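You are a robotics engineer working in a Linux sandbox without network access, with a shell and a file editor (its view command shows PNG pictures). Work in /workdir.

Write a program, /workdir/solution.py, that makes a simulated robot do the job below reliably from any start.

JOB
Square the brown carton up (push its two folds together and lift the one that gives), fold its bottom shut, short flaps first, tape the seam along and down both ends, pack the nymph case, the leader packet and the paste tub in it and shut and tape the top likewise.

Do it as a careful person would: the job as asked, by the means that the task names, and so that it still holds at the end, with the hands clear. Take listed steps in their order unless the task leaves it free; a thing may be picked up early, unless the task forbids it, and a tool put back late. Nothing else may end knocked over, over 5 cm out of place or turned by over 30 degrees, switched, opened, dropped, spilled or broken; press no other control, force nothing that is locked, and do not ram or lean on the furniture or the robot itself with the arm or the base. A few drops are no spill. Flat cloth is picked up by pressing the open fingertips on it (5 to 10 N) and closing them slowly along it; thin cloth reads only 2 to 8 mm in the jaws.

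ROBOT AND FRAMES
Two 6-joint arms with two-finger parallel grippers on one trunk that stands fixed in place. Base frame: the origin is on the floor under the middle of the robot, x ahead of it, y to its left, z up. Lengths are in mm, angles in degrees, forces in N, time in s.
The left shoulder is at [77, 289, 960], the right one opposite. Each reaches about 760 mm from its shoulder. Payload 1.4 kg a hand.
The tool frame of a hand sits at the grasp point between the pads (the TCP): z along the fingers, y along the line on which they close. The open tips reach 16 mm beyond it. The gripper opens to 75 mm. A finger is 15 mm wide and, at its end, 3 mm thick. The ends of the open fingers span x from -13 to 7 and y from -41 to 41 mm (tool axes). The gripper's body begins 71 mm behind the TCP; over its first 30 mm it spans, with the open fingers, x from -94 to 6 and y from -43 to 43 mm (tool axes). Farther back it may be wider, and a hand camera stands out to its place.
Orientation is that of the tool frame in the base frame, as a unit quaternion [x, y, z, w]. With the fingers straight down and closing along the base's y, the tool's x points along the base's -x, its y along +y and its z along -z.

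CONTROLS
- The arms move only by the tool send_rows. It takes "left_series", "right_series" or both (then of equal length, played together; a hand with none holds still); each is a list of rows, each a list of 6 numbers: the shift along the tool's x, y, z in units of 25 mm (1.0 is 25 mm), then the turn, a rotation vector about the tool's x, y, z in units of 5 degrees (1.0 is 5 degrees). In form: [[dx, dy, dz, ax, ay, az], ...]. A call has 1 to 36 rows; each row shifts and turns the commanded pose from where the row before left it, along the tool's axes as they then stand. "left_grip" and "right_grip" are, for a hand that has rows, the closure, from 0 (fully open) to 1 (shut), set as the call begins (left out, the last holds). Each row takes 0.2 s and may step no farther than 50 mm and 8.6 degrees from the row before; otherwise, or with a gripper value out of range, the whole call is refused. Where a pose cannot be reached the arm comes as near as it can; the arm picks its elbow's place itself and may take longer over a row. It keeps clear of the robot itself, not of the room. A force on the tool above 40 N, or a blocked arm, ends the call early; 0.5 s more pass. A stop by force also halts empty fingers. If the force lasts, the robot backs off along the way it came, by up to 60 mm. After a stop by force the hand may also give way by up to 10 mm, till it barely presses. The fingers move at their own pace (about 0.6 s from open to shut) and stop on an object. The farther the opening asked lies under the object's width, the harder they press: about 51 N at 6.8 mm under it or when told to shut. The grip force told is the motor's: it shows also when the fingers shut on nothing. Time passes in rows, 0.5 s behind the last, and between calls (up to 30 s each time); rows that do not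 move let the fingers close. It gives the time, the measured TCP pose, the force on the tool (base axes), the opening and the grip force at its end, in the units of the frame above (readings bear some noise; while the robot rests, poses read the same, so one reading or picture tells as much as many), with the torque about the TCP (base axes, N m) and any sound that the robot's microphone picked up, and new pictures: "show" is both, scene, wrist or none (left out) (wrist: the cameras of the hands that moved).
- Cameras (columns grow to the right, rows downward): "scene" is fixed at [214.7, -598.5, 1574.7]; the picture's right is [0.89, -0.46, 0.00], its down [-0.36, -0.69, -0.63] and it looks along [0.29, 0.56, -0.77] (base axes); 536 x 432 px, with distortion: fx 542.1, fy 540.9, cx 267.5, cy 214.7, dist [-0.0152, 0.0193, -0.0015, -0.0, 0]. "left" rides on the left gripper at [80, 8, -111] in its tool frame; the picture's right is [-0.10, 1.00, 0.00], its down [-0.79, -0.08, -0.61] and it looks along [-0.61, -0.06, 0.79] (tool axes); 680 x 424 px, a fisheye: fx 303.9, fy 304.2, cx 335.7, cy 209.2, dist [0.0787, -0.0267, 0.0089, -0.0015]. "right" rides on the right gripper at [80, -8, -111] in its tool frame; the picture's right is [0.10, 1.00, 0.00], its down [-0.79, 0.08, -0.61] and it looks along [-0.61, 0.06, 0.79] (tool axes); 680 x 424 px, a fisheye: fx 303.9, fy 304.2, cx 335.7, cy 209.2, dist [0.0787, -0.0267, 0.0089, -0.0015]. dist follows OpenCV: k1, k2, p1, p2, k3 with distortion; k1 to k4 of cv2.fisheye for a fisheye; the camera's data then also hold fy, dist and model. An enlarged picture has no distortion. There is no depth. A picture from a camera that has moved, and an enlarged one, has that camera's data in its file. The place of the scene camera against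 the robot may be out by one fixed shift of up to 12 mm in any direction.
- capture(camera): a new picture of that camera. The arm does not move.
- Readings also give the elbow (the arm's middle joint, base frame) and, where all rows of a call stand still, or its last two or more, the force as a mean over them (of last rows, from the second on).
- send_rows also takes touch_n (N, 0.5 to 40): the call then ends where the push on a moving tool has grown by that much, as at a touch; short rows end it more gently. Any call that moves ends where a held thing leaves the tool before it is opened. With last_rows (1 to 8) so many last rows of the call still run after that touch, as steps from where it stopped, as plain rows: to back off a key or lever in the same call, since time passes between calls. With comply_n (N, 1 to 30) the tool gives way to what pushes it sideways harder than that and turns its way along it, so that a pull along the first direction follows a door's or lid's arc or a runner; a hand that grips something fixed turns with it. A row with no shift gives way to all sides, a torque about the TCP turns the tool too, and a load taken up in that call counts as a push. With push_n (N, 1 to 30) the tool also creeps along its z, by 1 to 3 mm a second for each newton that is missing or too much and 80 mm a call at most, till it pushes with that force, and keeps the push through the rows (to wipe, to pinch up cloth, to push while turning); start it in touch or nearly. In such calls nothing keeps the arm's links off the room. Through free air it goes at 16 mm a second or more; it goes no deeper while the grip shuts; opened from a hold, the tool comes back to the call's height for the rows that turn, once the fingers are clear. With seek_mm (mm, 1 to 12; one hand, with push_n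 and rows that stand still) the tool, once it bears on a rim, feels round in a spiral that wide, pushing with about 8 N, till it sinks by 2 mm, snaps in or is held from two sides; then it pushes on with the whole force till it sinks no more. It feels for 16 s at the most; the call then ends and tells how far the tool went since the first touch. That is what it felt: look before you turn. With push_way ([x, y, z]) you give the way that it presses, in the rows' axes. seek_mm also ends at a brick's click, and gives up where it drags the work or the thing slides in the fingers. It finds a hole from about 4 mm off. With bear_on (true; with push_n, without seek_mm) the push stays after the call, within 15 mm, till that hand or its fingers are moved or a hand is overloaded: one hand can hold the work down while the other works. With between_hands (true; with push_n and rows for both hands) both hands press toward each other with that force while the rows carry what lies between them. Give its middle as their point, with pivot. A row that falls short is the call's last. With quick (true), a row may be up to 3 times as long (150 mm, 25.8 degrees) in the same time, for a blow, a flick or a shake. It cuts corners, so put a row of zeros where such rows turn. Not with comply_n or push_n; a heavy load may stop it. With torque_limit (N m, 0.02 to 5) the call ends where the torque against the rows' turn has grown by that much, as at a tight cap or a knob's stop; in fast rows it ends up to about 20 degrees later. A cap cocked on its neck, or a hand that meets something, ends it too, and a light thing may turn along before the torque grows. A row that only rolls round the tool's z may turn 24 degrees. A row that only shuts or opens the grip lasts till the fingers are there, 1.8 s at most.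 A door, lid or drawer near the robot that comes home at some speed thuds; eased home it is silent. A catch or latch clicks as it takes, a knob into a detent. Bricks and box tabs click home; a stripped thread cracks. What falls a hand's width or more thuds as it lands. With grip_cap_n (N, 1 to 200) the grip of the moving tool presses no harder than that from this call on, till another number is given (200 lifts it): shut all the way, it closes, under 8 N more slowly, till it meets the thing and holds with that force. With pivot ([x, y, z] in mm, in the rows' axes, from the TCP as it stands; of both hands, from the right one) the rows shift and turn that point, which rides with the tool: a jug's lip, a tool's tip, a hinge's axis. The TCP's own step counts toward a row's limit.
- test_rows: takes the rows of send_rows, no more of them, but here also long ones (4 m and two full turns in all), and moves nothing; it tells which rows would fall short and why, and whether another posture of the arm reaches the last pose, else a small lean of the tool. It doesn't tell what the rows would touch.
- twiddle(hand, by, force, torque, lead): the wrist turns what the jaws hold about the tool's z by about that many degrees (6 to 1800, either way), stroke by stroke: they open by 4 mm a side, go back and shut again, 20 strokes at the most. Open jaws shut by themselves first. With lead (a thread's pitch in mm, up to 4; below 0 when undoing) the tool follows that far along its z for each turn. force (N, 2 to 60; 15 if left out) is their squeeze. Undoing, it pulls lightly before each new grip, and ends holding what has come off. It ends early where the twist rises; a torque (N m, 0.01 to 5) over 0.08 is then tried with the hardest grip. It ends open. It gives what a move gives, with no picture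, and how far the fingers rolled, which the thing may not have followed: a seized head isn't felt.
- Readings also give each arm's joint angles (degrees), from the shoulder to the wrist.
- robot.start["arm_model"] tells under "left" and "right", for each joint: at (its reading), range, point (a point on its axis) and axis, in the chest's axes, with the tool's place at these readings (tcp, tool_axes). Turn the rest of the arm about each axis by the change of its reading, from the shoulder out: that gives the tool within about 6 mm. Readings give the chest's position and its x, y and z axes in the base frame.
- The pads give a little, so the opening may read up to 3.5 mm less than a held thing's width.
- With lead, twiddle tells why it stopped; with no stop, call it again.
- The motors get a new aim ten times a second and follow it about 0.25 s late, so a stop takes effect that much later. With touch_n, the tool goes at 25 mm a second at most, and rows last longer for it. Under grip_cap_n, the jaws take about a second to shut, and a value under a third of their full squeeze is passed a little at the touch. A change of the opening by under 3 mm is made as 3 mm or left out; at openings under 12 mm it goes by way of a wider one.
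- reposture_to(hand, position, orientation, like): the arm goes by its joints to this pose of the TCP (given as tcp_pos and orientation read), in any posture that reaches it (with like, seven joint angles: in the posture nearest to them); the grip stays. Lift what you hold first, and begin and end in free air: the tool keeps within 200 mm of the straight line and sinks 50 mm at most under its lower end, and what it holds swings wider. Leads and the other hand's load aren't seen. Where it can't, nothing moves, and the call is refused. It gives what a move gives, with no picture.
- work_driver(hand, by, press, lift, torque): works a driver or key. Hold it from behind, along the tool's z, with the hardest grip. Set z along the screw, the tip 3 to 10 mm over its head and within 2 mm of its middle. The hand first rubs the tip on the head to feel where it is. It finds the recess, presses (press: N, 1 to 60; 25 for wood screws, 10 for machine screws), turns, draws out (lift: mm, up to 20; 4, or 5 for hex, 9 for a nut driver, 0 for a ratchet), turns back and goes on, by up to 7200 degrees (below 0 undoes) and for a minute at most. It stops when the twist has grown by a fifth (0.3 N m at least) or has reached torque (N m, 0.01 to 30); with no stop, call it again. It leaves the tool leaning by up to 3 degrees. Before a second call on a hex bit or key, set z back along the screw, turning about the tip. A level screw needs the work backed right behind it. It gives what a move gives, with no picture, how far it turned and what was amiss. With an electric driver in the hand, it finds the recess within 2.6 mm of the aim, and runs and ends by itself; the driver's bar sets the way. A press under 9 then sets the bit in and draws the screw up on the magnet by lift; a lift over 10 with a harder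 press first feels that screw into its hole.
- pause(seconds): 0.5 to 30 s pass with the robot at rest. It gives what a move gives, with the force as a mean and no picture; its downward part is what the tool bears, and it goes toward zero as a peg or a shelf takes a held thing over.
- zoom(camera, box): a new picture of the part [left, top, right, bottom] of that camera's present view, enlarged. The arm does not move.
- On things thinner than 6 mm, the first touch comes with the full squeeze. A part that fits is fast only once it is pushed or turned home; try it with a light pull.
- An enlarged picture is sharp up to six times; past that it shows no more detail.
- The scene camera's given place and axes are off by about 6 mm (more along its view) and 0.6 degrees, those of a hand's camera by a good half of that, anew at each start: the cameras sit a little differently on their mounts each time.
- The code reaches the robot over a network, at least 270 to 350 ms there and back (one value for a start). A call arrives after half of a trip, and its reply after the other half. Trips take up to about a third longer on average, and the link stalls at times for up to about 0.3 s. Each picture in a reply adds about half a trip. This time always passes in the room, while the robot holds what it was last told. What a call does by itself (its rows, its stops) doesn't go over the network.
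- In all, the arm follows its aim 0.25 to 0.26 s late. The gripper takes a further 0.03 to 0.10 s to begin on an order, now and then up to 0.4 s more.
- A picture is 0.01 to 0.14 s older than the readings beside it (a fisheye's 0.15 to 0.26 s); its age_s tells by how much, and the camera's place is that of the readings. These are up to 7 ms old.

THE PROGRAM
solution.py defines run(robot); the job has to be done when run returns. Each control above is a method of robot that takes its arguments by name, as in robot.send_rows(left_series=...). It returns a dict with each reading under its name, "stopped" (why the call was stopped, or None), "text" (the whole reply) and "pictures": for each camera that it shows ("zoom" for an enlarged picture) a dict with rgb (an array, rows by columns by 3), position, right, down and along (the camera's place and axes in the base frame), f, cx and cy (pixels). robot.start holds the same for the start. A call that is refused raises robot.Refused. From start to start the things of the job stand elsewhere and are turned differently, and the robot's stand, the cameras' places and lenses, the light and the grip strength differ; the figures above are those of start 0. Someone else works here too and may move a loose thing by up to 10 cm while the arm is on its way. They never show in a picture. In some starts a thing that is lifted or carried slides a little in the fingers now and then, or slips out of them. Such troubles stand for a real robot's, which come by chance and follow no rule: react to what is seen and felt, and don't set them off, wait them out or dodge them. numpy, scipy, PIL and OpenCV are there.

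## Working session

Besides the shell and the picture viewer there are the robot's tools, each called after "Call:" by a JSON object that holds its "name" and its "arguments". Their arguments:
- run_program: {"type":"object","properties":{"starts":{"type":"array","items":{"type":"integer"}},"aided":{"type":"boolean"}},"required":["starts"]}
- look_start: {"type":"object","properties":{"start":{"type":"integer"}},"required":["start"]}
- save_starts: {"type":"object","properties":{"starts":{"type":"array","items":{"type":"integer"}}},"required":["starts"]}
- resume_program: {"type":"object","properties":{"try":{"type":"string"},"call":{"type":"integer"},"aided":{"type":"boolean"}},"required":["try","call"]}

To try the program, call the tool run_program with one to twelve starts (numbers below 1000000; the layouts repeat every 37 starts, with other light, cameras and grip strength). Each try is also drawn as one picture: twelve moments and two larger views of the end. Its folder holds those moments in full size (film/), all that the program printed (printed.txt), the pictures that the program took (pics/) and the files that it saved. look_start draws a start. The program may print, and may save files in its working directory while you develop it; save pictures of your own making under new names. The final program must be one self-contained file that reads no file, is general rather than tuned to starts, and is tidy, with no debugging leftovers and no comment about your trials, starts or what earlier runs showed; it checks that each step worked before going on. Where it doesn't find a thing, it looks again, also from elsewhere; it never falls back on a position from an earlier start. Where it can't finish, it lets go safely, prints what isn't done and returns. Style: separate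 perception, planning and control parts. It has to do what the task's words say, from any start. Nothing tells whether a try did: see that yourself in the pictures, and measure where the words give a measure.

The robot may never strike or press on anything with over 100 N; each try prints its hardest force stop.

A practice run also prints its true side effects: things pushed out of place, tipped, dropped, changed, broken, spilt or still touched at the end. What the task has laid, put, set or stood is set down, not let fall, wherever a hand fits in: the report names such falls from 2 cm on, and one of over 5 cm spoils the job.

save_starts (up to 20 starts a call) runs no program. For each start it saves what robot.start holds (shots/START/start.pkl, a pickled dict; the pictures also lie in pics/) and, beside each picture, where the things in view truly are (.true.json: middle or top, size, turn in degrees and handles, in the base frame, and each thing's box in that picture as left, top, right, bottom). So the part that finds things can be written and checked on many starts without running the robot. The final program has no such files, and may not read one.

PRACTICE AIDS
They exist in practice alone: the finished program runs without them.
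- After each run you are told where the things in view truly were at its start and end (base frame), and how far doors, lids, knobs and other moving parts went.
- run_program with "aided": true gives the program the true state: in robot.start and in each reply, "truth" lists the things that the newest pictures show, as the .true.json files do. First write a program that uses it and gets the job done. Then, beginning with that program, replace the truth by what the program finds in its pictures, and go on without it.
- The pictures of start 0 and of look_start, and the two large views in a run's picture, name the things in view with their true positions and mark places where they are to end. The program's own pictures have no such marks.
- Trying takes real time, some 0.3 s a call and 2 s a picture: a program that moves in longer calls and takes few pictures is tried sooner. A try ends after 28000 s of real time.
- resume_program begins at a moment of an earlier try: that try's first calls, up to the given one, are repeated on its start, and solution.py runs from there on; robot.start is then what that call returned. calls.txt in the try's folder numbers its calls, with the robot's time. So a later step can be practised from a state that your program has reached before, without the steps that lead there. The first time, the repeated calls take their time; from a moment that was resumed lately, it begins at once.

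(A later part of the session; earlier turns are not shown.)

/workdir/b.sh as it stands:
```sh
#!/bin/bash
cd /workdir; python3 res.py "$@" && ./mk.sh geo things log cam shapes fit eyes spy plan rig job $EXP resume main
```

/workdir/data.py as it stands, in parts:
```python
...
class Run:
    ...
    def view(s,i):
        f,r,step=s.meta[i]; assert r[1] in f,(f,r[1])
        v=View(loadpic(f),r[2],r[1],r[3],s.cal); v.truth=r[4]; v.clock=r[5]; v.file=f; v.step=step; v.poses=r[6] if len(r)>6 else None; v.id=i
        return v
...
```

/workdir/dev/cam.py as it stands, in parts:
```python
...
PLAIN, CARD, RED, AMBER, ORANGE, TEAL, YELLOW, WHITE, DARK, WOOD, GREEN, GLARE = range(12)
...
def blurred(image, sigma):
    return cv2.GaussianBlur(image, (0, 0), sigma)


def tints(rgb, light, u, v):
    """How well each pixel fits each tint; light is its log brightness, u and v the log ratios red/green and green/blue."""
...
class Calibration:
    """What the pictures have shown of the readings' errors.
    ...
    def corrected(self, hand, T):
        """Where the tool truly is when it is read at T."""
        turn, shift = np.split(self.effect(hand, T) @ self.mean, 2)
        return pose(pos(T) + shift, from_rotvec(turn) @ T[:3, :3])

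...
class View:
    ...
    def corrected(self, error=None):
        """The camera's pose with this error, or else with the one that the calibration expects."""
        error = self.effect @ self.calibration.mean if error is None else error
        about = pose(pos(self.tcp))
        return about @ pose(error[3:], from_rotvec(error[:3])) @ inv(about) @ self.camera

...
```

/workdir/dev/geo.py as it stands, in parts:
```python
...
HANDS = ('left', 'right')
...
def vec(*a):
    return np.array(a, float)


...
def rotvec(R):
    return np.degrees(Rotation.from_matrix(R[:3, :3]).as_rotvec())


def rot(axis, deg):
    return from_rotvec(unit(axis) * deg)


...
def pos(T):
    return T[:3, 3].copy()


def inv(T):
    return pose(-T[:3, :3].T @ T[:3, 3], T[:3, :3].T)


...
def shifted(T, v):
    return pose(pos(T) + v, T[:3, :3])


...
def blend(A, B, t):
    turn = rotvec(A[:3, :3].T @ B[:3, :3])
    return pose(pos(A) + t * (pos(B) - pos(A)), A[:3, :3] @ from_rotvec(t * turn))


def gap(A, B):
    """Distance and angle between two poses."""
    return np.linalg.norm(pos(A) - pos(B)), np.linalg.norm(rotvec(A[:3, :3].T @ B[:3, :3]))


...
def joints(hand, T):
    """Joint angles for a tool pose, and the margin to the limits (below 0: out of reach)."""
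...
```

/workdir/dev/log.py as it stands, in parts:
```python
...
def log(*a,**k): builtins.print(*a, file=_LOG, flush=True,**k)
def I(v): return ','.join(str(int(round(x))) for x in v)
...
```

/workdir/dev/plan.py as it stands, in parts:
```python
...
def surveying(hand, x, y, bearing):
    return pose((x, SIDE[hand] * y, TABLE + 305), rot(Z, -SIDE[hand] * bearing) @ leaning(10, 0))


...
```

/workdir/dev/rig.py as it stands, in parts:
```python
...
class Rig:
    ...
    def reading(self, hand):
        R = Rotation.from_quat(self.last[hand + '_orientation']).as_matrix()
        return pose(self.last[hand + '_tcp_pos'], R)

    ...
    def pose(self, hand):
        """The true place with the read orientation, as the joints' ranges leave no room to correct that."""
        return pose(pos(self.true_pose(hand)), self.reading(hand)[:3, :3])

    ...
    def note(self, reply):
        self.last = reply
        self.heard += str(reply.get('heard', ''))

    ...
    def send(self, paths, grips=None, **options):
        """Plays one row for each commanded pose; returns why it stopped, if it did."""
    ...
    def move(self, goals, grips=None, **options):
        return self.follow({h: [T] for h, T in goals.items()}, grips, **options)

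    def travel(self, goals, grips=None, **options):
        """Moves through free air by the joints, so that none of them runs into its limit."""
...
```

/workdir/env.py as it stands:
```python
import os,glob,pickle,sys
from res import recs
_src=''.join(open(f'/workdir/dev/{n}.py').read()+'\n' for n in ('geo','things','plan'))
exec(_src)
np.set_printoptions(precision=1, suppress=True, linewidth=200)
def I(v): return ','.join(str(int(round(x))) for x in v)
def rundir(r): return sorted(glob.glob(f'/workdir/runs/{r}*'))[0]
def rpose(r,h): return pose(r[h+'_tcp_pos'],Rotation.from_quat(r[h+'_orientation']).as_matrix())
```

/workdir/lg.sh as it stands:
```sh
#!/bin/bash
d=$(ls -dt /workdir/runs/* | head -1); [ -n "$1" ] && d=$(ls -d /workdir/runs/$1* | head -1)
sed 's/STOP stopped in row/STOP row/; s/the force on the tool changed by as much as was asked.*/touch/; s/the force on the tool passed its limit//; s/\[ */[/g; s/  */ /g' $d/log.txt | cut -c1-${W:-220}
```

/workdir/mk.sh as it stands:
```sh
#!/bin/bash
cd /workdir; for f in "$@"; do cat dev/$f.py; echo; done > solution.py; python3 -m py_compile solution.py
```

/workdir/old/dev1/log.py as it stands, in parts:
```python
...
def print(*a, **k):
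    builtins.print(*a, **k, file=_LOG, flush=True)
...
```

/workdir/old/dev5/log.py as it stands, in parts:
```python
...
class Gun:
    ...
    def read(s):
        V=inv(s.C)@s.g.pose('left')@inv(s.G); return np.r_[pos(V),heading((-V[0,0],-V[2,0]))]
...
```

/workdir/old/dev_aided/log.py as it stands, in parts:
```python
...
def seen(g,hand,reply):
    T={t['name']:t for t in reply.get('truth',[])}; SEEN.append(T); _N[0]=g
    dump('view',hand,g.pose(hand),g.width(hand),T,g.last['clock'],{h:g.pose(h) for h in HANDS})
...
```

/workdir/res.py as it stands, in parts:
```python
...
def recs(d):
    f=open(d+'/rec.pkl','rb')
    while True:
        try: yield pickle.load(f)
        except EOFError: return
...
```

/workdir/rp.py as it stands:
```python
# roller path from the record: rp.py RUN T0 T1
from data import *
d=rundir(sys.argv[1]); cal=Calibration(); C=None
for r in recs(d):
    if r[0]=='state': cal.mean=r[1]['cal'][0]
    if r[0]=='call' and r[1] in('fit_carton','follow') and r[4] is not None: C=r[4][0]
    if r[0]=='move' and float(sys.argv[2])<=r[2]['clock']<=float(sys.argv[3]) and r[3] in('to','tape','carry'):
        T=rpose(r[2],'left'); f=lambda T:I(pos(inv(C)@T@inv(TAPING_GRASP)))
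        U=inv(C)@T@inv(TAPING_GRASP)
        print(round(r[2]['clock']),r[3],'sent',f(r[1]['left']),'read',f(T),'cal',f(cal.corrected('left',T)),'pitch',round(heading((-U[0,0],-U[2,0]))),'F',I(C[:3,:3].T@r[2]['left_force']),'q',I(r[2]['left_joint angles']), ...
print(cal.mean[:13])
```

```bash
cd /workdir; export OMP_NUM_THREADS=1; cat rq.py; grep -n "1540\|1555" runs/087_start1/calls.txt | head; python3 - <<'E'
from data import *
d=rundir('087_start1')
for r in recs(d):
    if r[0]=='view' and 1500<r[5]<1560: print(round(r[5]),r[1],[ (k,I(t['centre']),t.get('yaw')) for k,t in r[4].items() if 'gun' in k])
E
python3 rp.py 087_start1 1526 1564 | cut -c1-170
```

```text
# last moves of each tape pass, in the frame of the carton as the roller sighting shifted it
from data import *
for run in sys.argv[1:]:
  d=rundir(run); cal=Calibration(); C=None; rows=[]; off=np.zeros(3); T=None
  for r in recs(d):
    if r[0]=='state': cal.mean=r[1]['cal'][0]
    if r[0]=='call' and r[1] in('fit_carton','follow') and r[4] is not None: C=r[4][0]
    if r[0]=='call' and r[1]=='roller' and r[4] is not None:
        off=apply(inv(C),r[4])-pos(inv(C)@cal.corrected('left',T)@inv(TAPING_GRASP))
    if r[0]=='move':
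        T=rpose(r[2],'left')
        if r[3]=='to':
            U=inv(C)@cal.corrected('left',T)@inv(TAPING_GRASP); V=inv(C)@T@inv(TAPING_GRASP)
            rows.append((pos(U)+off,round(heading((-U[0,0],-U[2,0]))),round(heading((-V[0,0],-V[2,0]))),I(U[:3,2]*57),I(C[:3,:3].T@r[2]['left_force']),r[2].get('heard','')))
        if r[3]=='tape' and len(rows)>12:
            print(run)
            for p,*x in rows[:-2]:
                if p[0]>84: print('  ',I(p),*x)
            rows=[]
664:664 1540.0 s send_rows
665:665 1540.4 s capture
676:676 1555.0 s send_rows
1502 right [('red tape gun', '289,-49,993', 108.0)]
1507 right [('red tape gun', '294,-58,977', 105.0)]
1510 right [('red tape gun', '305,-49,975', 81.0)]
1512 right [('red tape gun', '329,-33,975', 84.0)]
1519 right [('red tape gun', '351,-23,976', 92.0)]
1522 right [('red tape gun', '390,6,983', 177.0)]
1526 right [('red tape gun', '445,35,987', -156.0)]
1530 right [('red tape gun', '496,60,985', -151.0)]
1537 right [('red tape gun', '531,80,974', -150.0)]
1540 right [('red tape gun', '559,95,961', -150.0)]
1526 to sent 29,42,3 read 42,-3,44 cal 38,-14,45 pitch 73 F -3,2,0 q 16,11,0,127,-42,45,13 rip, rip
1530 to sent 56,40,0 read 70,-8,43 cal 66,-21,44 pitch 62 F -2,2,3 q 8,23,0,114,-43,38,24 rip
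1533 to sent 75,41,-9 read 73,-6,43 cal 70,-22,45 pitch 49 F -2,1,4 q 4,35,0,103,-44,31,38 
1540 to sent 80,40,-14 read 77,-7,44 cal 74,-25,45 pitch 38 F -3,1,3 q 1,45,0,93,-45,28,49 rip
1542 to sent 90,48,-15 read 88,-1,43 cal 85,-19,45 pitch 37 F -3,1,3 q -1,47,0,91,-44,26,50 
1544 to sent 70,58,32 read 92,12,60 cal 89,-7,61 pitch 32 F -4,2,-3 q -2,50,0,83,-37,23,53 
1545 to sent 84,55,32 read 99,10,64 cal 96,-8,65 pitch 33 F -1,0,-5 q -2,50,0,81,-34,23,51 
1547 to sent 94,52,31 read 109,9,63 cal 106,-9,63 pitch 36 F 0,-1,-6 q -2,50,0,79,-31,23,48 
1548 to sent 98,50,31 read 113,8,63 cal 110,-10,63 pitch 37 F 2,-2,-5 q -2,50,0,78,-30,23,46 
1549 to sent 100,49,30 read 115,6,62 cal 111,-12,62 pitch 38 F 1,-1,-6 q -2,50,0,78,-30,23,46 
1550 to sent 105,48,1 read 116,4,40 cal 113,-13,39 pitch 37 F -4,4,-3 q -2,53,0,77,-32,24,45 
1552 to sent 107,49,1 read 121,3,39 cal 117,-14,39 pitch 38 F -4,2,-3 q -2,53,0,77,-32,24,45 
1553 to sent 106,50,1 read 121,4,38 cal 117,-14,38 pitch 38 F 1,0,-4 q -2,53,0,77,-32,24,45 
1554 to sent 106,51,1 read 120,5,37 cal 116,-13,37 pitch 38 F 2,-1,-4 q -2,53,0,77,-32,24,45 
1555 to sent 106,52,1 read 120,5,36 cal 116,-12,36 pitch 38 F 2,-1,-4 q -2,53,0,77,-32,24,45 
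[ 0.9  0.6 -0.8 -0.7  3.8  1.9 -3.6  0.1  0.   0.1  0.8 -0.2 -5.2]
```

```bash
cd /workdir; export OMP_NUM_THREADS=1; sed -n 1,87p dev/log.py | cut -c1-220; sed -n '/^def loaded/,/^def pressing/p;/^def pressing/,$p' dev/geo.py; python3 rp.py 087_start37 0 3000 | grep -B8 -A2 snap | cut -c1-150 | head -12
```

```text
import builtins, pickle
np.set_printoptions(precision=1, suppress=True, linewidth=200)
_LOG = open('log.txt', 'w'); _REC = open('rec.pkl', 'wb'); SEEN=[]; _N=[0]; FITS=[]; CONTRAST=[]
def log(*a,**k): builtins.print(*a, file=_LOG, flush=True,**k)
def I(v): return ','.join(str(int(round(x))) for x in v)
def dump(*a): pickle.dump(a,_REC); _REC.flush()
def trace(g, hands):
    import sys
    r = g.last; s = ''; f=sys._getframe(1)
    while f.f_locals.get('self') is g: f=f.f_back
    dump('move',dict(g.sent),{k:v for k,v in r.items() if k not in('pictures','text','truth')},f.f_code.co_name,f.f_lineno,dict(g.trim))
    for h in hands:
        P, A = g.pose(h), g.aim(h)
        s += f" {h[0]} {I(pos(P))} d{I(pos(P)-pos(A))} r{I(rotvec(P@inv(A)))} F{I(r[h+'_force'])} w{g.width(h):.0f} m{joints(h,g.sent[h])[1]:.0f}"
    st = str(r['stopped'] or '')
    st = ('touch' if 'changed by as much' in st else '!STOP '+st[:110]) if st else ''
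    extra = ['!'+l[:12]+l[-90:] for l in r['text'].split('\n') if any(k in l for k in ('fell short', 'falls short', 'out of reach'))]
    log(f"#{r['clock']:.0f} {f.f_code.co_name}{s} {st} {' '.join(extra)[:150]} {r.get('heard','')}")
def spy_view(g,hand,reply):
    T={t['name']:t for t in reply.get('truth',[])}; SEEN.append(T); _N[0]=g
    dump('view',hand,g.reading(hand),g.width(hand),T,g.last['clock'],{h:g.reading(h) for h in HANDS})
def merged(views):
    T={}
    for v in views: T.update(SEEN[v.id])
    return T
def record(fn,views,args,res):
    dump('call',fn,[v.id for v in views],args,tuple(res) if isinstance(res,tuple) else res)
    log('  >',fn,args[0] if fn=='find_item' else '',show(res)); return res
def show(r):
    if r is None: return 'None'
    if isinstance(r,tuple): return show(r[0])+f' sh{r[1]:.0f} S{I(r[2])} L{I(r[3])}'
    if r.shape==(4,4):
        k=0 if abs(r[2,0])<0.7 else 1
        return I(pos(r))+f' yaw{heading(r[:3,k]):.0f}'
    return I(r)
def true_flat(views):
    T=merged(views)
    if 'brown carton' in T:
        t=T['brown carton']; return placed(*t['centre'][:2],TABLE,t['yaw']+90)@pose((0,-70,0))
    for n,y in (('brown carton back wall',-70),('brown carton left wall',100)):
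        if n in T:
            t=T[n]; return placed(*t['centre'][:2],TABLE,heading(t['axis'])+180)@pose((0,-y,0))
def true_gun(views,guess):
    t=merged(views).get('red tape gun')
    if t is None and guess is not None:
        r=_N[0].robot.capture(camera='scene'); dump('skip'); t={t['name']:t for t in r.get('truth',[])}.get('red tape gun')
        if t is None: log('  gun not listed'); return guess
    return None if t is None else placed(*t['centre'],t['yaw'])@pose(-GUN_MIDDLE)
def true_item(views,name,guess):
    t=merged(views).get(name)
    if t is None: return None
    yaw=t['yaw']
    if guess is not None: yaw=heading(guess[:3,0])+(0 if name==TUB else wrap(yaw-heading(guess[:3,0]),180))
    return placed(*t['centre'],yaw)
def true_carton(views,guess):
    T={k.replace('brown carton','c'):v for k,v in merged(views).items()}
    ws=[k for k in ('c left wall','c right wall','c back wall') if k in T]
    if not ws: return None
    w=T[ws[0]]['now']; w=180-w if 'back' in ws[0] else w
    if w<45: return None
    loc={'c':(70*cos(w),72*sin(w),0),'c back wall':(-70*cos(w),-72*sin(w),0),'c left wall':(102,0,0),'c right wall':(-102,0,0)}
    ks=[k for k in loc if k in T]
    if len(ks)<2: return None
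    A=np.array([loc[k] for k in ks],float); B=np.array([T[k]['centre'] for k in ks])
    R=Rotation.align_vectors(np.vstack([B-B.mean(0),150*vec(*T[ws[0]]['axis'])]),np.vstack([A-A.mean(0),150*Z]))[0].as_matrix()
    K=pose(B.mean(0)-R@A.mean(0),R); e='bottom'; sh=90-w; names=('left','right')
    if K[:3,2]@guess.pose[:3,2]<0: K=K@pose(R=rot(Y,180)); e='top'; sh=-sh; names=names[::-1]
    f=lambda n,d: T.get(f'c {n} {e} flap',{'now':d})['now']
    tilt=np.linalg.norm(rotvec(rot(Z,-heading((K[:3,:3]@guess.pose[:3,:3].T)[:,0]))@K[:3,:3]@guess.pose[:3,:3].T))
    if tilt>3: log('  ! tilt',round(tilt))
    if tilt>25: return None
    return Carton(K,sh,tuple(f(n,d) for n,d in zip(names,guess.shorts)),tuple(f(n,d) for n,d in zip(('front','back'),guess.longs)),guess.legs)
def true_roller(view,carton,guess):
    g=_N[0]; t=SEEN[view.id].get('red tape gun')
    if t is None:
        r=g.robot.capture(camera='left'); dump('skip'); t={t['name']:t for t in r.get('truth',[])}.get('red tape gun')
    if t is None: return None
    U=g.pose('left')@inv(TAPING_GRASP)
    a=unit(apply(U,(-235.5,33.5,0))-apply(U,GUN_MIDDLE)); b=unit(vec(*t['handles'][0])-vec(*t['centre']))
    R=from_rotvec(np.degrees(np.cross(a,b)))@U[:3,:3]
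    log('   guess',I(guess))
    return apply(inv(carton.pose),vec(*t['centre'])-R@GUN_MIDDLE)
def snap(g,tag,cam='scene'):
    if 'truth' not in g.robot.start: return
    r=g.robot.capture(camera=cam); dump('skip'); T={t['name'].replace('brown carton','c'):t for t in r.get('truth',[])}
    f=lambda n: '%.0f'%T[n]['now'] if n in T else '-'
    log('  snap',tag,'w',f('c left wall'),f('c right wall'),*[e[0]+' '+'/'.join(f(f'c {n} {e} flap') for n in ('left','right','front','back')) for e in ('bottom','top')],*[I(T[k]['centre']) for k in ('c left wall','c rig
def loaded(hand, T, pushes):
    """The command with which the soft arm stands at T while it exerts these (force, point) pairs."""
    q, _ = joints(hand, T)
    here = forward(hand, q)[0]
    torque = np.zeros(6)
    for i in range(6):
        moved = forward(hand, q + 0.01 * np.eye(6)[i])[0]
        for force, at in pushes:
            point = apply(inv(T), at)
            torque[i] += (apply(moved, point) - apply(here, point)) @ force / 1000 / math.radians(0.01)
    return forward(hand, q + np.degrees(torque / STIFFNESS))[0] @ inv(here) @ T


def pressing(hand, T, force, at=None):
def pressing(hand, T, force, at=None):
    return loaded(hand, T, [(force, tip_of(T) if at is None else at)])Traceback (most recent call last):
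  File "/workdir/rp.py", line 9, in <module>
    U=inv(C)@T@inv(TAPING_GRASP)
      ~~~^^^
  File "<string>", line 72, in inv
TypeError: 'NoneType' object is not subscriptable
```

```bash
cd /workdir; export OMP_NUM_THREADS=1; for s in 37 59 7; do W=200 ./lg.sh 087_start$s | grep -E '^#[0-9]+ to l' | grep -B11 -m1 snap | cut -c1-90; W=200 ./lg.sh 087_start$s | grep '^tape ground'; done; python3 - <<'E'
from data import *
for run in ('087_start1','087_start37','087_start59','087_start7'):
    d=rundir(run)
    print(run,[I(pos(r[5]['left']))+'/'+I(rotvec(r[5]['left'])) for r in recs(d) if r[0]=='move' and r[3]=='to'][::30])
E
```

```text
#794 to l 654,133,1043 d5,-3,-1 r-2,6,-1 F-5,-1,4 w22 m26 
#796 to l 663,140,1042 d6,-3,0 r-3,6,-1 F-4,0,5 w22 m25 rip
#798 to l 682,151,1035 d17,2,-14 r2,-4,1 F-5,-1,-5 w22 m22 
#799 to l 683,150,1046 d15,2,-11 r2,-2,1 F-6,0,-5 w22 m22 
#800 to l 685,149,1047 d15,2,-12 r2,-2,1 F-6,0,-5 w22 m21 
#802 to l 687,149,1018 d13,1,-12 r1,0,1 F0,0,-3 w22 m22 
#803 to l 691,149,1018 d14,1,-13 r2,-2,0 F-2,-1,-3 w22 m22 
#804 to l 677,143,1011 d26,8,-18 r4,-8,3 F10,3,-4 w22 m20 rip
#806 to l 677,140,1000 d26,8,-15 r3,-7,3 F10,3,-4 w22 m20 
#807 to l 676,138,989 d26,6,-14 r4,-7,4 F3,2,-4 w22 m21 rip
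#809 to l 658,131,1003 d28,9,-15 r4,-8,3 F9,2,-5 w22 m22 
#811 to l 630,117,1023 d28,13,-12 r4,-8,3 F9,3,-2 w22 m25 snap
tape ground 345.0 690.0 0,0,0,3,1,-2,2 0,0,0,3,-2,0,-1
#806 to l 512,125,1086 d13,8,39 r-3,-2,1 F-1,0,11 w22 m33 rip
#809 to l 553,153,1065 d9,10,28 r-4,3,2 F-2,-2,10 w22 m28 
#816 to l 582,165,1044 d5,10,19 r-4,6,1 F-3,-1,8 w22 m25 
#818 to l 592,165,1049 d4,11,17 r-3,5,0 F-2,0,4 w22 m26 rip
#820 to l 607,170,1032 d11,14,10 r0,1,1 F-4,0,1 w22 m22 
#821 to l 613,170,1038 d10,17,3 r1,-1,1 F-3,0,-4 w22 m23 
#822 to l 616,168,1048 d10,17,3 r1,-1,0 F-5,-2,-4 w22 m23 
#824 to l 619,165,1022 d9,15,3 r1,0,0 F0,0,-2 w22 m24 
#826 to l 611,157,1018 d24,21,2 r4,-7,3 F8,3,-5 w22 m22 rip
#827 to l 609,155,1009 d23,20,7 r4,-6,3 F4,3,-2 w22 m22 
#828 to l 608,154,997 d23,19,9 r4,-7,3 F4,2,-1 w22 m22 rip
#830 to l 593,144,1007 d26,20,5 r4,-7,3 F9,3,-5 w22 m24 snap
tape ground 295.0 620.0 1,1,0,-1,0,0,1 0,0,0,0,2,-1,-2
#576 to l 483,202,1066 d-3,-2,6 r-4,4,0 F-2,-3,9 w22 m31 
#583 to l 512,228,1047 d-5,-2,-1 r-4,6,0 F-3,-2,7 w22 m26 rip
#585 to l 526,234,1049 d-5,-3,0 r-3,5,0 F-3,-1,4 w22 m26 rip
#587 to l 541,246,1034 d2,1,-6 r1,0,1 F-2,0,0 w22 m21 
#589 to l 547,247,1040 d1,1,-12 r2,-1,0 F0,0,-6 w22 m22 
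#590 to l 550,247,1048 d2,2,-12 r2,-1,0 F0,0,-6 w22 m22 
#592 to l 552,248,1024 d0,1,-9 r1,0,0 F1,0,-3 w22 m22 
#593 to l 545,239,1021 d13,9,-10 r5,-7,2 F6,4,-6 w22 m20 rip
#595 to l 543,236,1009 d11,8,-5 r5,-6,2 F3,3,-2 w22 m21 rip
#596 to l 542,235,994 d11,8,-5 r5,-6,2 F2,3,-2 w22 m21 rip
#598 to l 528,222,1009 d13,10,-5 r5,-8,2 F6,4,-4 w22 m23 
#600 to l 506,204,1028 d15,12,-2 r5,-8,3 F6,5,-3 w22 m27 snap
tape ground 200.0 530.0 0,0,0,0,1,-1,0 0,0,0,3,-1,-1,0
087_start1 ['6,-2,3/1,-1,1', '-29,30,0/5,5,1', '-29,30,0/5,5,1', '-30,30,-2/5,5,1', '-30,30,-2/5,5,1', '-30,30,1/5,5,2']
087_start37 ['0,8,-6/1,-1,1', '-1,10,-1/1,-1,1', '-1,10,-1/1,-1,1', '-15,11,-8/1,0,3']
087_start59 ['28,4,12/3,-2,-3', '28,4,12/3,-2,-3', '16,8,10/3,0,-1']
087_start7 ['-1,3,0/1,-1,1', '-1,3,0/1,-1,1', '-18,3,-5/1,0,3']
```

```bash
cd /workdir; export OMP_NUM_THREADS=1; python3 - <<'E'
from data import *
for run,t0,t1 in (('087_start1',1478,1556),('087_start37',797,803)):
    d=rundir(run); cal=Calibration()
    for r in recs(d):
        if r[0]=='state': cal.mean=r[1]['cal'][0]
        if r[0]=='move' and t0<r[2]['clock']<t1 and r[3] in('take','to','carry'):
            T=rpose(r[2],'left'); S=r[1]['left']; q=np.delete(r[2]['left_joint angles'],2)
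            print(round(r[2]['clock']),r[3],'read-sent',I(pos(T)-pos(S)),'rot',I(rotvec(T@inv(S))),'shift',I(pos(cal.corrected('left',T))-pos(T)),'dq',I(q-joints('left',S)[0]),'F',I(r[2]['left_force']),'trim',I(pos(r[5]['left'])))
E
```

```text
1479 to read-sent 7,-9,18 rot 0,-3,-1 shift 0,-7,2 dq 1,1,-3,0,0,-2 F 0,0,-2 trim -30,30,-2
1482 to read-sent 5,-10,14 rot 0,-3,-2 shift 0,-7,3 dq 0,1,-4,1,-1,-3 F 0,0,-3 trim -30,30,-2
1484 to read-sent 11,-13,13 rot 0,-3,-1 shift 0,-7,2 dq 0,2,-4,2,0,-2 F 0,-1,-2 trim -30,30,-2
1485 to read-sent 15,-13,13 rot 1,-3,0 shift 0,-7,2 dq 0,1,-5,3,0,-3 F 0,0,-2 trim -30,30,-2
1486 to read-sent 14,-15,13 rot 1,-3,-1 shift 0,-7,2 dq 0,2,-5,2,-1,-3 F 2,-1,-5 trim -30,30,-2
1488 to read-sent 14,-15,12 rot 0,-3,-1 shift 0,-7,2 dq 0,2,-5,2,-1,-3 F 1,-2,-5 trim -30,30,-2
1490 to read-sent -4,-23,12 rot -3,4,-4 shift 0,-7,2 dq 1,1,-5,2,-4,5 F -5,-3,-5 trim -30,30,-2
1491 to read-sent -5,-22,12 rot -3,4,-5 shift 0,-7,2 dq 1,2,-4,1,-4,5 F -4,-2,-6 trim -30,30,-2
1493 to read-sent -2,-22,22 rot -4,0,-4 shift 0,-7,3 dq 1,2,-4,-2,-3,3 F -3,-1,-3 trim -30,30,-2
1494 to read-sent 11,-15,24 rot -2,-5,-1 shift 0,-7,3 dq 1,3,-3,-4,0,-2 F 1,0,-4 trim -30,30,-2
1496 to read-sent 8,-12,17 rot -2,-3,-1 shift 0,-7,3 dq 0,2,-3,-3,-1,-1 F 0,1,-7 trim -30,30,-2
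1497 to read-sent 5,-11,14 rot -1,-3,-1 shift 0,-7,3 dq 0,2,-3,-2,-1,-1 F -1,2,-4 trim -30,30,-2
1498 to read-sent 5,-12,17 rot -1,-3,-1 shift -1,-7,3 dq 0,2,-3,-1,-1,-1 F -2,1,-6 trim -30,30,-2
1499 to read-sent 6,-11,15 rot -1,-2,-1 shift -1,-7,3 dq 0,2,-3,-1,-1,-1 F -2,2,-5 trim -30,30,-2
1500 to read-sent 6,-10,14 rot -1,-2,-1 shift -1,-7,3 dq 0,2,-3,-1,-1,-1 F -1,3,-5 trim -30,30,-2
1502 to read-sent 6,-11,13 rot 0,-1,-1 shift -1,-7,3 dq 0,2,-3,1,-1,-1 F -1,0,-2 trim -30,30,-2
1504 to read-sent 5,-10,12 rot 0,-2,-1 shift -1,-6,3 dq 0,2,-3,1,-1,-1 F -2,2,-4 trim -30,30,-2
1505 to read-sent 6,-10,10 rot 0,-2,-1 shift -1,-6,3 dq 0,2,-3,1,-1,-2 F -2,2,-4 trim -30,30,-2
1507 to read-sent 20,-22,53 rot -6,-11,-1 shift -1,-7,2 dq 0,1,-4,-8,0,-5 F -1,0,6 trim -30,30,-2
1510 to read-sent 18,-24,50 rot -7,-8,-1 shift -1,-6,2 dq 0,2,-4,-8,-1,-2 F 1,-3,1 trim -30,30,-2
1512 to read-sent 19,-21,49 rot -6,-9,-1 shift 0,-6,2 dq 0,1,-4,-7,0,-2 F -3,2,4 trim -30,30,-2
1515 to read-sent 19,-19,47 rot -5,-9,-1 shift 0,-6,2 dq 1,1,-4,-6,0,-2 F -3,2,3 trim -30,30,-2
1522 to read-sent 15,-18,42 rot -4,-7,-1 shift 1,-7,1 dq 2,1,-4,-4,1,0 F -3,1,-1 trim -30,30,-2
1526 to read-sent 14,-19,43 rot -4,-6,-1 shift 2,-7,0 dq 2,0,-4,-5,0,4 F -3,0,0 trim -30,30,-2
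1530 to read-sent 18,-21,48 rot -4,-6,-1 shift 3,-8,0 dq 2,0,-5,-6,1,6 F -3,1,3 trim -30,30,-2
1533 to read-sent 15,-26,51 rot -6,-2,-1 shift 4,-9,-1 dq 2,0,-5,-8,0,12 F -2,0,4 trim -30,30,-2
1540 to read-sent 18,-28,53 rot -6,-1,-1 shift 4,-10,-1 dq 3,1,-6,-8,1,14 F -3,0,3 trim -30,30,-2
1542 to read-sent 20,-28,54 rot -7,-1,-1 shift 4,-10,-1 dq 3,1,-6,-10,1,16 F -3,-1,3 trim -30,30,-2
1544 to read-sent 24,-24,45 rot -3,-8,0 shift 4,-10,-2 dq 3,1,-5,-13,2,10 F -4,0,-3 trim -30,30,-2
1545 to read-sent 21,-24,43 rot -4,-6,0 shift 4,-10,-2 dq 2,2,-5,-13,1,12 F -1,0,-6 trim -30,30,-2
1547 to read-sent 21,-23,41 rot -4,-6,-1 shift 4,-10,-2 dq 2,2,-5,-13,0,11 F 0,-1,-6 trim -30,30,-2
1548 to read-sent 21,-23,41 rot -4,-6,-1 shift 4,-10,-2 dq 2,2,-5,-12,0,11 F 3,0,-5 trim -30,30,-2
1549 to read-sent 20,-23,40 rot -4,-6,-1 shift 4,-10,-2 dq 2,2,-5,-12,0,11 F 1,0,-6 trim -30,30,-2
1550 to read-sent 21,-25,45 rot -4,-5,-1 shift 4,-10,-2 dq 3,1,-6,-10,1,11 F -5,1,-3 trim -30,30,-2
1552 to read-sent 22,-25,45 rot -4,-5,-1 shift 4,-10,-2 dq 3,2,-6,-11,1,11 F -4,0,-3 trim -30,30,-2
1553 to read-sent 23,-26,45 rot -4,-5,-1 shift 4,-10,-2 dq 3,2,-6,-11,1,11 F 1,1,-4 trim -30,30,-2
1554 to read-sent 23,-26,43 rot -4,-5,0 shift 4,-10,-2 dq 3,2,-6,-11,1,11 F 2,0,-4 trim -30,30,-2
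1555 to read-sent 23,-26,42 rot -4,-5,0 shift 4,-10,-2 dq 3,2,-6,-11,1,11 F 2,0,-4 trim -30,30,-2
798 to read-sent 5,-2,-8 rot 1,-2,0 shift 14,-5,-5 dq 0,1,-1,0,0,-3 F -5,-1,-5 trim -1,10,-1
799 to read-sent 3,-2,-6 rot 0,-1,0 shift 14,-5,-5 dq 0,1,-1,0,0,-1 F -6,0,-5 trim -1,10,-1
800 to read-sent 3,-2,-6 rot 0,-1,0 shift 14,-5,-5 dq 0,2,-2,1,0,-1 F -6,0,-5 trim -1,10,-1
802 to read-sent 1,-3,-6 rot 0,1,-1 shift 14,-5,-5 dq 0,1,-2,2,0,-1 F 0,0,-3 trim -1,10,-1
803 to read-sent 3,-3,-7 rot 0,0,-1 shift 14,-5,-5 dq 0,2,-2,1,0,-1 F -2,-1,-3 trim -1,10,-1
```

```bash
cd /workdir; export OMP_NUM_THREADS=1; python3 - <<'E'
from data import *
for run in ('087_start1','087_start59'):
    d=rundir(run); cal=Calibration(); last={}
    for r in recs(d):
        if r[0]=='move':
            ks=[k for k in r[2] if 'reach' in k or 'short' in k]
            if ks or (r[2]['stopped'] and 'changed by as much' not in r[2]['stopped']): print(round(r[2]['clock']),r[3],r[2]['stopped'],[(k,r[2][k]) for k in ks])
            for h in HANDS:
                t=r[5][h]
                if h not in last or gap(t,last[h])[0]>10: print('   ',round(r[2]['clock']),r[3],h,'trim',I(pos(t)),I(rotvec(t)))
                last[h]=t
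E
```

```text
    4 watch left trim 0,0,0 0,0,0
    4 watch right trim 0,0,0 0,0,0
    49 set_down right trim 4,-5,-5 0,-1,0
    71 fetch_flat right trim -1,7,3 0,-1,-1
    212 raise_tube right trim -11,8,14 1,-1,0
    281 start_shorts left trim -4,2,-5 1,1,0
    451 fold_long right trim -7,8,12 1,-1,-1
    482 align right trim -3,1,2 0,0,-1
    505 fold_long right trim -5,7,13 1,-1,-1
606 to None [('left hand out of reach, approached as far as the arm can', 'row 7 (row 7: the arm would meet the other arm; short by 4.0 mm and 1.0 degrees)')]
    648 align left trim -22,27,-27 4,4,0
    675 align left trim -29,30,-17 4,4,0
    900 tip_over left trim -28,28,-22 3,4,0
    938 set_upright left trim -27,30,-29 5,5,-1
    1044 pick right trim -2,-8,6 -2,-1,-1
    1067 lower right trim -7,7,-2 -2,-1,1
    1126 lower right trim -9,6,-3 -2,-1,-2
    1315 take left trim -30,30,-2 5,5,1
    1405 align left trim -25,30,-27 4,5,1
    1405 align right trim 0,-3,5 -2,-2,-1
    1434 hold_longs right trim -4,4,-1 -1,-1,-1
    1450 take left trim -30,30,-5 5,5,1
    1598 align left trim -29,30,-18 5,5,2
    1639 take left trim -30,30,-3 5,5,1
    1723 align left trim -28,30,-22 4,5,2
    1764 take left trim -30,30,-3 5,5,2
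    4 watch left trim 0,0,0 0,0,0
    4 watch right trim 0,0,0 0,0,0
    386 raise_tube right trim 0,-3,17 3,-1,-2
    411 take left trim -5,8,6 2,-1,2
439 start_shorts None [('left hand out of reach, approached as far as the arm can', 'row 24 (row 24: joint 6 at its end (1 is at the shoulder); short by 18.0 mm and 7.0 degrees)')]
441 start_shorts None [('left hand out of reach, approached as far as the arm can', 'row 1 (row 1: joint 6 at its end (1 is at the shoulder); short by 11.0 mm and 3.0 degrees)')]
    474 start_shorts left trim 4,9,-3 1,-2,-2
    508 align left trim 14,9,1 2,-2,-2
    612 fold_long right trim 8,-2,27 3,-3,-2
    668 fold_long right trim 8,-3,28 3,-3,-2
    738 take left trim 28,6,10 2,-2,-2
    873 tip_over left trim 17,10,-2 1,-2,-2
    873 tip_over right trim 2,-1,20 3,-3,-2
    906 set_upright left trim 21,5,9 -1,-4,-2
    960 pick right trim -2,4,5 2,-2,-2
    979 lower right trim 2,-3,18 1,-2,-3
    1283 take left trim 17,10,8 3,0,-1
```

```bash
cd /workdir; export OMP_NUM_THREADS=1; cat > dev/exp.py <<'E'
def experiment(job):
    import re
    rig=job.rig; R=rig.robot
    def home():
        rig.travel({h:surveying(h,300,330,0) for h in HANDS}); 
        rig.move({h:shifted(surveying(h,300,330,0),vec(20,20,20)) for h in HANDS}); rig.move({h:surveying(h,300,330,0) for h in HANDS})
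        return {h:rig.reading(h) for h in HANDS}
    ref=home()
    def trial(tag,goals,n):
        paths={h:[blend(rig.sent[h],T,(i+1)/n) for i in range(n)] for h,T in goals.items()}
        before=dict(rig.sent)
        rig.send(paths); r=rig.last
        log('>>',tag,[l for l in r['text'].split('\n') if 'row' in l or 'command' in l])
        est=dict(rig.sent); read={h:rig.reading(h) for h in HANDS}
        now=home()
        for h in goals:
            G=now[h]@inv(ref[h]); true=G@est[h]
            fine=[(i/10,blend(before[h],goals[h],i/10/n)) for i in range(10*n+1)]
            f=lambda P: (lambda b:(b[0],np.round(gap(b[1],P),1)))(min(fine,key=lambda e:np.hypot(*gap(e[1],P))))
            log('>>  ',h,'est',f(est[h]),'true',f(true),'read',f(read[h]),'true-read',np.round(gap(true,read[h]),1))
            rig.sent[h]=G@rig.sent[h]
        now=home()
        log('>>   back',[np.round(gap(now[h],ref[h]),1) for h in HANDS])
    S=lambda h: rig.sent[h]
    trial('reach',{'left':shifted(S('left'),vec(500,100,0))},14)
    trial('pitch',{'left':shifted(S('left'),vec(60,0,0))@pose(R=rot(Y,-100))},14)
    trial('pitch2',{'left':shifted(S('left'),vec(60,0,0))@pose(R=rot(X,100))},14)
    trial('both',{'left':shifted(S('left'),vec(0,-420,0)),'right':shifted(S('right'),vec(0,400,0))},14)
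    trial('one',{'left':shifted(S('left'),vec(0,-600,0))@pose(R=rot(Z,-40)),'right':shifted(S('right'),vec(100,0,0))},16)
    trial('reach both',{'left':shifted(S('left'),vec(500,100,0)),'right':shifted(S('right'),vec(0,-50,140))},14)
    for h in HANDS:
        T=surveying(h,300,330,0); r=R.reposture_to(hand=h,position=list(pos(T)),orientation=list(Rotation.from_matrix(T[:3,:3]).as_quat()))
        log('>> rep',r['clock'],r['text'][:300].replace('\n',' | ')); rig.note(r); rig.sent[h]=T
    now=home(); log('>>   back',[np.round(gap(now[h],ref[h]),1) for h in HANDS])
E
EXP=exp ./b.sh - 0 1
```

```text
(no output)
```

Call:
{"name": "run_program", "arguments": {"starts": [0], "aided": true}}

```text
start 0: the program ran to its end; ended at 86 s after 50 calls; force stops 0; side effects: none; picture: runs/090_start0/film.png
truly, at the start (base frame, mm): nymph case middle [622.0, -329.0, 743.0], turned -147.0 degrees; brown carton inside top [495.0, 80.0, 803.0], turned -90.0 degrees; leader packet middle [481.0, -345.0, 744.0], turned 33.0 degrees; paste tub middle [418.0, -247.0, 746.0], turned 153.0 degrees; brown carton left bottom flap middle [458.0, 110.0, 738.0], turned to 0.0 degrees (shut 90.0, open 0.0); brown carton front bottom flap middle [454.0, 80.0, 732.0], turned to 0.0 degrees (shut 90.0, open 0.0); brown carton back bottom flap middle [454.0, -60.0, 741.0], turned to 0.0 degrees (shut 90.0, open 0.0); brown carton left wall middle [535.0, 110.0, 738.0], turned to 2.0 degrees (shut 90.0, open 0.0); brown carton right bottom flap middle [458.0, -90.0, 734.0], turned to -0.0 degrees (shut 90.0, open 0.0); brown carton back wall middle [535.0, -60.0, 741.0], turned to 178.0 degrees (shut 90.0, open 0.0); brown carton left top flap middle [612.0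, 110.0, 738.0], turned to 0.0 degrees (shut 90.0, open 0.0); brown carton right wall middle [535.0, -90.0, 734.0], turned to 2.0 degrees (shut 90.0, open 0.0); brown carton front top flap middle [616.0, 80.0, 732.0], turned to 0.0 degrees (shut 90.0, open 0.0); red tape gun middle [554.0, 315.0, 759.0], turned 0.0 degrees; brown carton back top flap middle [616.0, -60.0, 741.0], turned to 0.0 degrees (shut 90.0, open 0.0); scrap tray middle [560.0, -455.0, 741.0], turned -87.0 degrees
truly, at the end (base frame, mm): nymph case middle [622.0, -329.0, 743.0], turned -147.0 degrees; brown carton inside top [495.0, 80.0, 803.0], turned -90.0 degrees; leader packet middle [481.0, -345.0, 744.0], turned 33.0 degrees; paste tub middle [418.0, -247.0, 746.0], turned 153.0 degrees; red tape gun middle [554.0, 315.0, 759.0], turned 0.0 degrees; brown carton left bottom flap middle [458.0, 110.0, 738.0], turned to 0.0 degrees (shut 90.0, open 0.0); scrap tray middle [560.0, -455.0, 741.0], turned -87.0 degrees; brown carton front bottom flap middle [454.0, 80.0, 732.0], turned to 0.0 degrees (shut 90.0, open 0.0); brown carton back bottom flap middle [454.0, -60.0, 741.0], turned to 0.0 degrees (shut 90.0, open 0.0); brown carton left wall middle [535.0, 110.0, 738.0], turned to 2.0 degrees (shut 90.0, open 0.0)
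truly, parts that move: brown carton left bottom flap turns from 90 (shut) to 0 (open) degrees: 0 at the start, 0 to 0 on the way, 0 at the end; brown carton front bottom flap turns from 90 (shut) to 0 (open) degrees: 0 at the start, 0 to 0 on the way, 0 at the end; brown carton back bottom flap turns from 90 (shut) to 0 (open) degrees: 0 at the start, 0 to 0 on the way, 0 at the end; brown carton left wall turns from 90 (shut) to 0 (open) degrees: 2 at the start, 2 to 2 on the way, 2 at the end; brown carton right bottom flap turns from 90 (shut) to 0 (open) degrees: -0 at the start, -0 to -0 on the way, -0 at the end; brown carton back wall turns from 90 (shut) to 0 (open) degrees: 178 at the start, 178 to 178 on the way, 178 at the end; brown carton left top flap turns from 90 (shut) to 0 (open) degrees: 0 at the start, 0 to 0 on the way, 0 at the end; brown carton right wall turns from 90 (shut) to 0 (open) degrees: 2 at the start, 2 to 2 on the way, 2 at the end
```

```bash
cd /workdir; grep '>>' runs/090_start0/log.txt | cut -c1-330; tail -3 runs/090_start0/log.txt | cut -c1-300
```

```text
>> reach ['left hand out of reach, approached as far as the arm can: row 5 (row 5: joint 4 at its end (1 is at the shoulder); short by 34.0 mm and 0.0 degrees)']
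>>   left est (4.4, array([0., 0.])) true (4.2, array([1.1, 1. ])) read (4.2, array([1.9, 2.2])) true-read [2.5 1.3]
>>   back [array([6.1, 0.9]), array([1.9, 0.2])]
>> pitch ['left hand out of reach, approached as far as the arm can: row 14 (row 14: joint 3 at its end (1 is at the shoulder); short by 4.0 mm and 7.0 degrees)']
>>   left est (12.8, array([0., 0.])) true (12.4, array([4.8, 1.3])) read (12.2, array([4.5, 1.1])) true-read [7.5 1.5]
>>   back [array([3. , 0.5]), array([2.9, 0.3])]
>> pitch2 ['left hand out of reach, approached as far as the arm can: row 5 (row 5: joint 4 at its end (1 is at the shoulder); short by 3.0 mm and 4.0 degrees)']
>>   left est (4.7, array([0., 0.])) true (4.4, array([1.5, 0.5])) read (4.4, array([6., 1.])) true-read [5.4 1. ]
>>   back [array([2.3, 0.4]), array([2.1, 0.3])]
>> both ['left hand out of reach, approached as far as the arm can: row 9 (row 9: the arm would meet the other arm; short by 20.0 mm and 0.0 degrees)', 'right hand out of reach, approached as far as the arm can: row 9 (row 9: the arm would meet the other arm; short by 10.0 mm and 0.0 degrees)']
>>   left est (8.4, array([0., 0.])) true (8.3, array([3. , 0.3])) read (8.3, array([2.5, 1.1])) true-read [2.3 1.4]
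>>   right est (8.7, array([0., 0.])) true (8.7, array([0.7, 0.3])) read (8.7, array([2.4, 1.3])) true-read [2.  1.5]
>>   back [array([1.5, 0.2]), array([1.9, 0.3])]
>> one ['left hand out of reach, approached as far as the arm can: row 10 (row 10: joint 4 at its end (1 is at the shoulder); short by 32.0 mm and 2.0 degrees)']
>>   left est (9.2, array([0., 0.])) true (9.1, array([2. , 0.4])) read (9.2, array([2.4, 1.7])) true-read [2.8 1.2]
>>   right est (10.8, array([0., 0.])) true (10.3, array([1.9, 0.2])) read (10.3, array([2.8, 0.5])) true-read [4.7 0.5]
>>   back [array([2.8, 0.4]), array([2.8, 0.3])]
>> reach both ['left hand out of reach, approached as far as the arm can: row 5 (row 5: joint 4 at its end (1 is at the shoulder); short by 21.0 mm and 0.0 degrees)', 'right hand out of reach, approached as far as the arm can: row 5 (row 5: joint 4 at its end (1 is at the shoulder); short by 9.0 mm and 0.0 degrees)']
>>   left est (4.8, array([0., 0.])) true (4.4, array([3.3, 0.3])) read (4.6, array([5.1, 2.9])) true-read [9.3 2.7]
>>   right est (4.0, array([0., 0.])) true (3.9, array([3.3, 0.2])) read (3.7, array([4.6, 0.6])) true-read [3.3 0.5]
>>   back [array([0.5, 0.2]), array([1.2, 0.2])]
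>> rep 79.7 clock: 79.7 | left_tcp_pos: [299.8, 329.5, 1033.9] | left_orientation: [0.004, 0.996, -0.003, 0.085] | left_force: [0.0, -0.4, -0.7] | left_moment: [-0.03, -0.01, 0.0] | left_gripper_width: 75.0 | left_grip_force: 0.1 | left_joint angles: [-6.7, -4.8, 0.0, 95.9, 79.2, 88.5, -7.0] | left_elbow: [58.2, 300.0, 1223.1]
>> rep 80.8 clock: 80.8 | left_tcp_pos: [299.9, 329.5, 1034.1] | left_orientation: [0.004, 0.996, -0.003, 0.085] | left_force: [-1.0, -0.1, -1.6] | left_moment: [-0.02, -0.03, -0.06] | left_gripper_width: 75.0 | left_grip_force: 0.1 | left_joint angles: [-6.7, -4.8, 0.0, 95.8, 79.2, 88.5, -7.0] | left_elbow: [58.2, 300.0, 1223
>>   back [array([1.7, 0.2]), array([2.7, 0.2])]
#86 home l 294,330,1031 d-6,0,-4 r0,1,-1 F2,0,1 w75 m9 r 295,-331,1032 d-5,-1,-2 r0,1,-1 F1,0,1 w75 m9   
>>   back [array([1.7, 0.2]), array([2.7, 0.2])]
== done
```

```bash
cd /workdir; export OMP_NUM_THREADS=1; cat > t18.py <<'E'
from data import *
rows=[]; seen=set()
for run in sorted(glob.glob('runs/0[5-8]*'))[::-1]:
    key=run.split('_')[-1]
    if key in seen: continue
    try: R=Run(run.split('/')[-1])
    except Exception as e: continue
    if len(R.meta)<6 or R.meta[0][2]!=0: continue
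    seen.add(key)
    for hand in HANDS:
        out=[]
        for i in range(6):
            v=R.view(i)
            if v.hand!=hand: continue
            rgb=blurred(np.float32(v.rgb),0.9); L=np.log(rgb+10); u=L[...,0]-L[...,1]; w=L[...,1]-L[...,2]
            body=rgb[340:400,250:420].reshape(-1,3); body=body[body.mean(1)>np.median(body.mean(1))].mean(0)
            g=(v.tints[GREEN]>0.9)&(v.clear>0)&(u>-0.6); wd=(v.tints[WOOD]>0.9)&(v.clear>0)
            out.append((*np.diff(-np.log(body)),body.mean(),np.median(u[g]),np.median(w[g]),np.median(u[wd]),np.median(w[wd])))
        out=np.array(out); rows.append(out.mean(0))
        print(key,hand,' '.join(f'{x:6.2f}' for x in out.mean(0)),'| sd',' '.join(f'{x:.2f}' for x in out.std(0)[:2]),flush=True)
rows=np.array(rows); np.set_printoptions(precision=2); print(np.corrcoef(rows.T)[:2]); print(rows.std(0))
E
python3 t18.py 2>&1 | tail -40
```

```text
start71 left  -0.05  -0.04  56.52  -0.47   0.06   0.28   0.26 | sd 0.01 0.02
start71 right   0.01  -0.00  80.78  -0.47   0.10   0.29   0.27 | sd 0.05 0.03
start7 left  -0.03  -0.00  62.67  -0.43   0.07   0.25   0.21 | sd 0.03 0.02
start7 right   0.03  -0.02  75.78  -0.38   0.14   0.32   0.26 | sd 0.01 0.01
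start59 left  -0.08  -0.03  42.20  -0.48   0.09   0.24   0.20 | sd 0.02 0.03
start59 right  -0.02  -0.03  63.63  -0.46   0.10   0.26   0.21 | sd 0.03 0.03
start4 left   0.01   0.01  45.58  -0.40   0.15   0.27   0.23 | sd 0.00 0.01
start4 right   0.11   0.09  64.45  -0.36   0.20   0.33   0.29 | sd 0.01 0.00
start37 left  -0.06  -0.05  88.50  -0.41  -0.01   0.27   0.26 | sd 0.01 0.01
start37 right  -0.05  -0.04  64.82  -0.49   0.09   0.26   0.27 | sd 0.02 0.03
start19 left  -0.03  -0.05  57.31  -0.41  -0.04   0.22   0.15 | sd 0.01 0.03
start19 right  -0.01  -0.07  65.12  -0.48   0.04   0.23   0.16 | sd 0.03 0.03
start11 left  -0.11  -0.04  54.46  -0.49   0.05   0.24   0.25 | sd 0.02 0.03
start11 right  -0.07  -0.07  83.12  -0.51   0.05   0.24   0.25 | sd 0.03 0.02
start1 left   0.04   0.03  77.91  -0.41  -0.00   0.25   0.19 | sd 0.04 0.04
start1 right  -0.04  -0.08  59.27  -0.45   0.09   0.26   0.21 | sd 0.00 0.01
start55 left   0.02   0.08  64.09  -0.39   0.03   0.26   0.23 | sd 0.06 0.03
start55 right  -0.02   0.01  62.44  -0.43   0.15   0.26   0.27 | sd 0.01 0.01
start54 left   0.03   0.06  61.10  -0.41   0.04   0.26   0.24 | sd 0.03 0.02
start54 right   0.06   0.02  76.14  -0.41   0.13   0.29   0.23 | sd 0.03 0.04
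start40 left   0.07   0.08  56.25  -0.38   0.16   0.30   0.23 | sd 0.02 0.05
start40 right   0.03   0.03  69.19  -0.44   0.14   0.28   0.26 | sd 0.02 0.02
start10 left  -0.03   0.01  73.95  -0.40   0.02   0.23   0.18 | sd 0.04 0.02
start10 right  -0.08  -0.07  64.45  -0.49   0.07   0.22   0.19 | sd 0.02 0.01
start3 left  -0.00   0.02  77.66  -0.35   0.10   0.25   0.18 | sd 0.04 0.04
start3 right  -0.03  -0.06  81.91  -0.39   0.09   0.26   0.23 | sd 0.00 0.00
start18 left  -0.04  -0.04  65.30  -0.41  -0.04   0.22   0.16 | sd 0.02 0.02
start18 right  -0.01  -0.04  69.27  -0.47   0.08   0.23   0.20 | sd 0.05 0.01
start17 left   0.06   0.04  59.79  -0.38   0.00   0.26   0.18 | sd 0.05 0.03
start17 right  -0.01  -0.03  61.96  -0.43   0.09   0.26   0.21 | sd 0.04 0.03
start0 left  -0.02  -0.00  56.56  -0.41  -0.11   0.24   0.19 | sd 0.01 0.03
start0 right  -0.03  -0.06  70.58  -0.44   0.09   0.25   0.20 | sd 0.01 0.00
start34 left  -0.09  -0.03  89.69  -0.46   0.06   0.21   0.18 | sd 0.02 0.04
start34 right  -0.04  -0.07  78.19  -0.45   0.08   0.25   0.21 | sd 0.02 0.01
[[ 1.    0.77 -0.04  0.68  0.34  0.67  0.22]
 [ 0.77  1.   -0.16  0.65  0.23  0.48  0.25]]
[ 0.05  0.05 11.05  0.04  0.06  0.03  0.04]
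```

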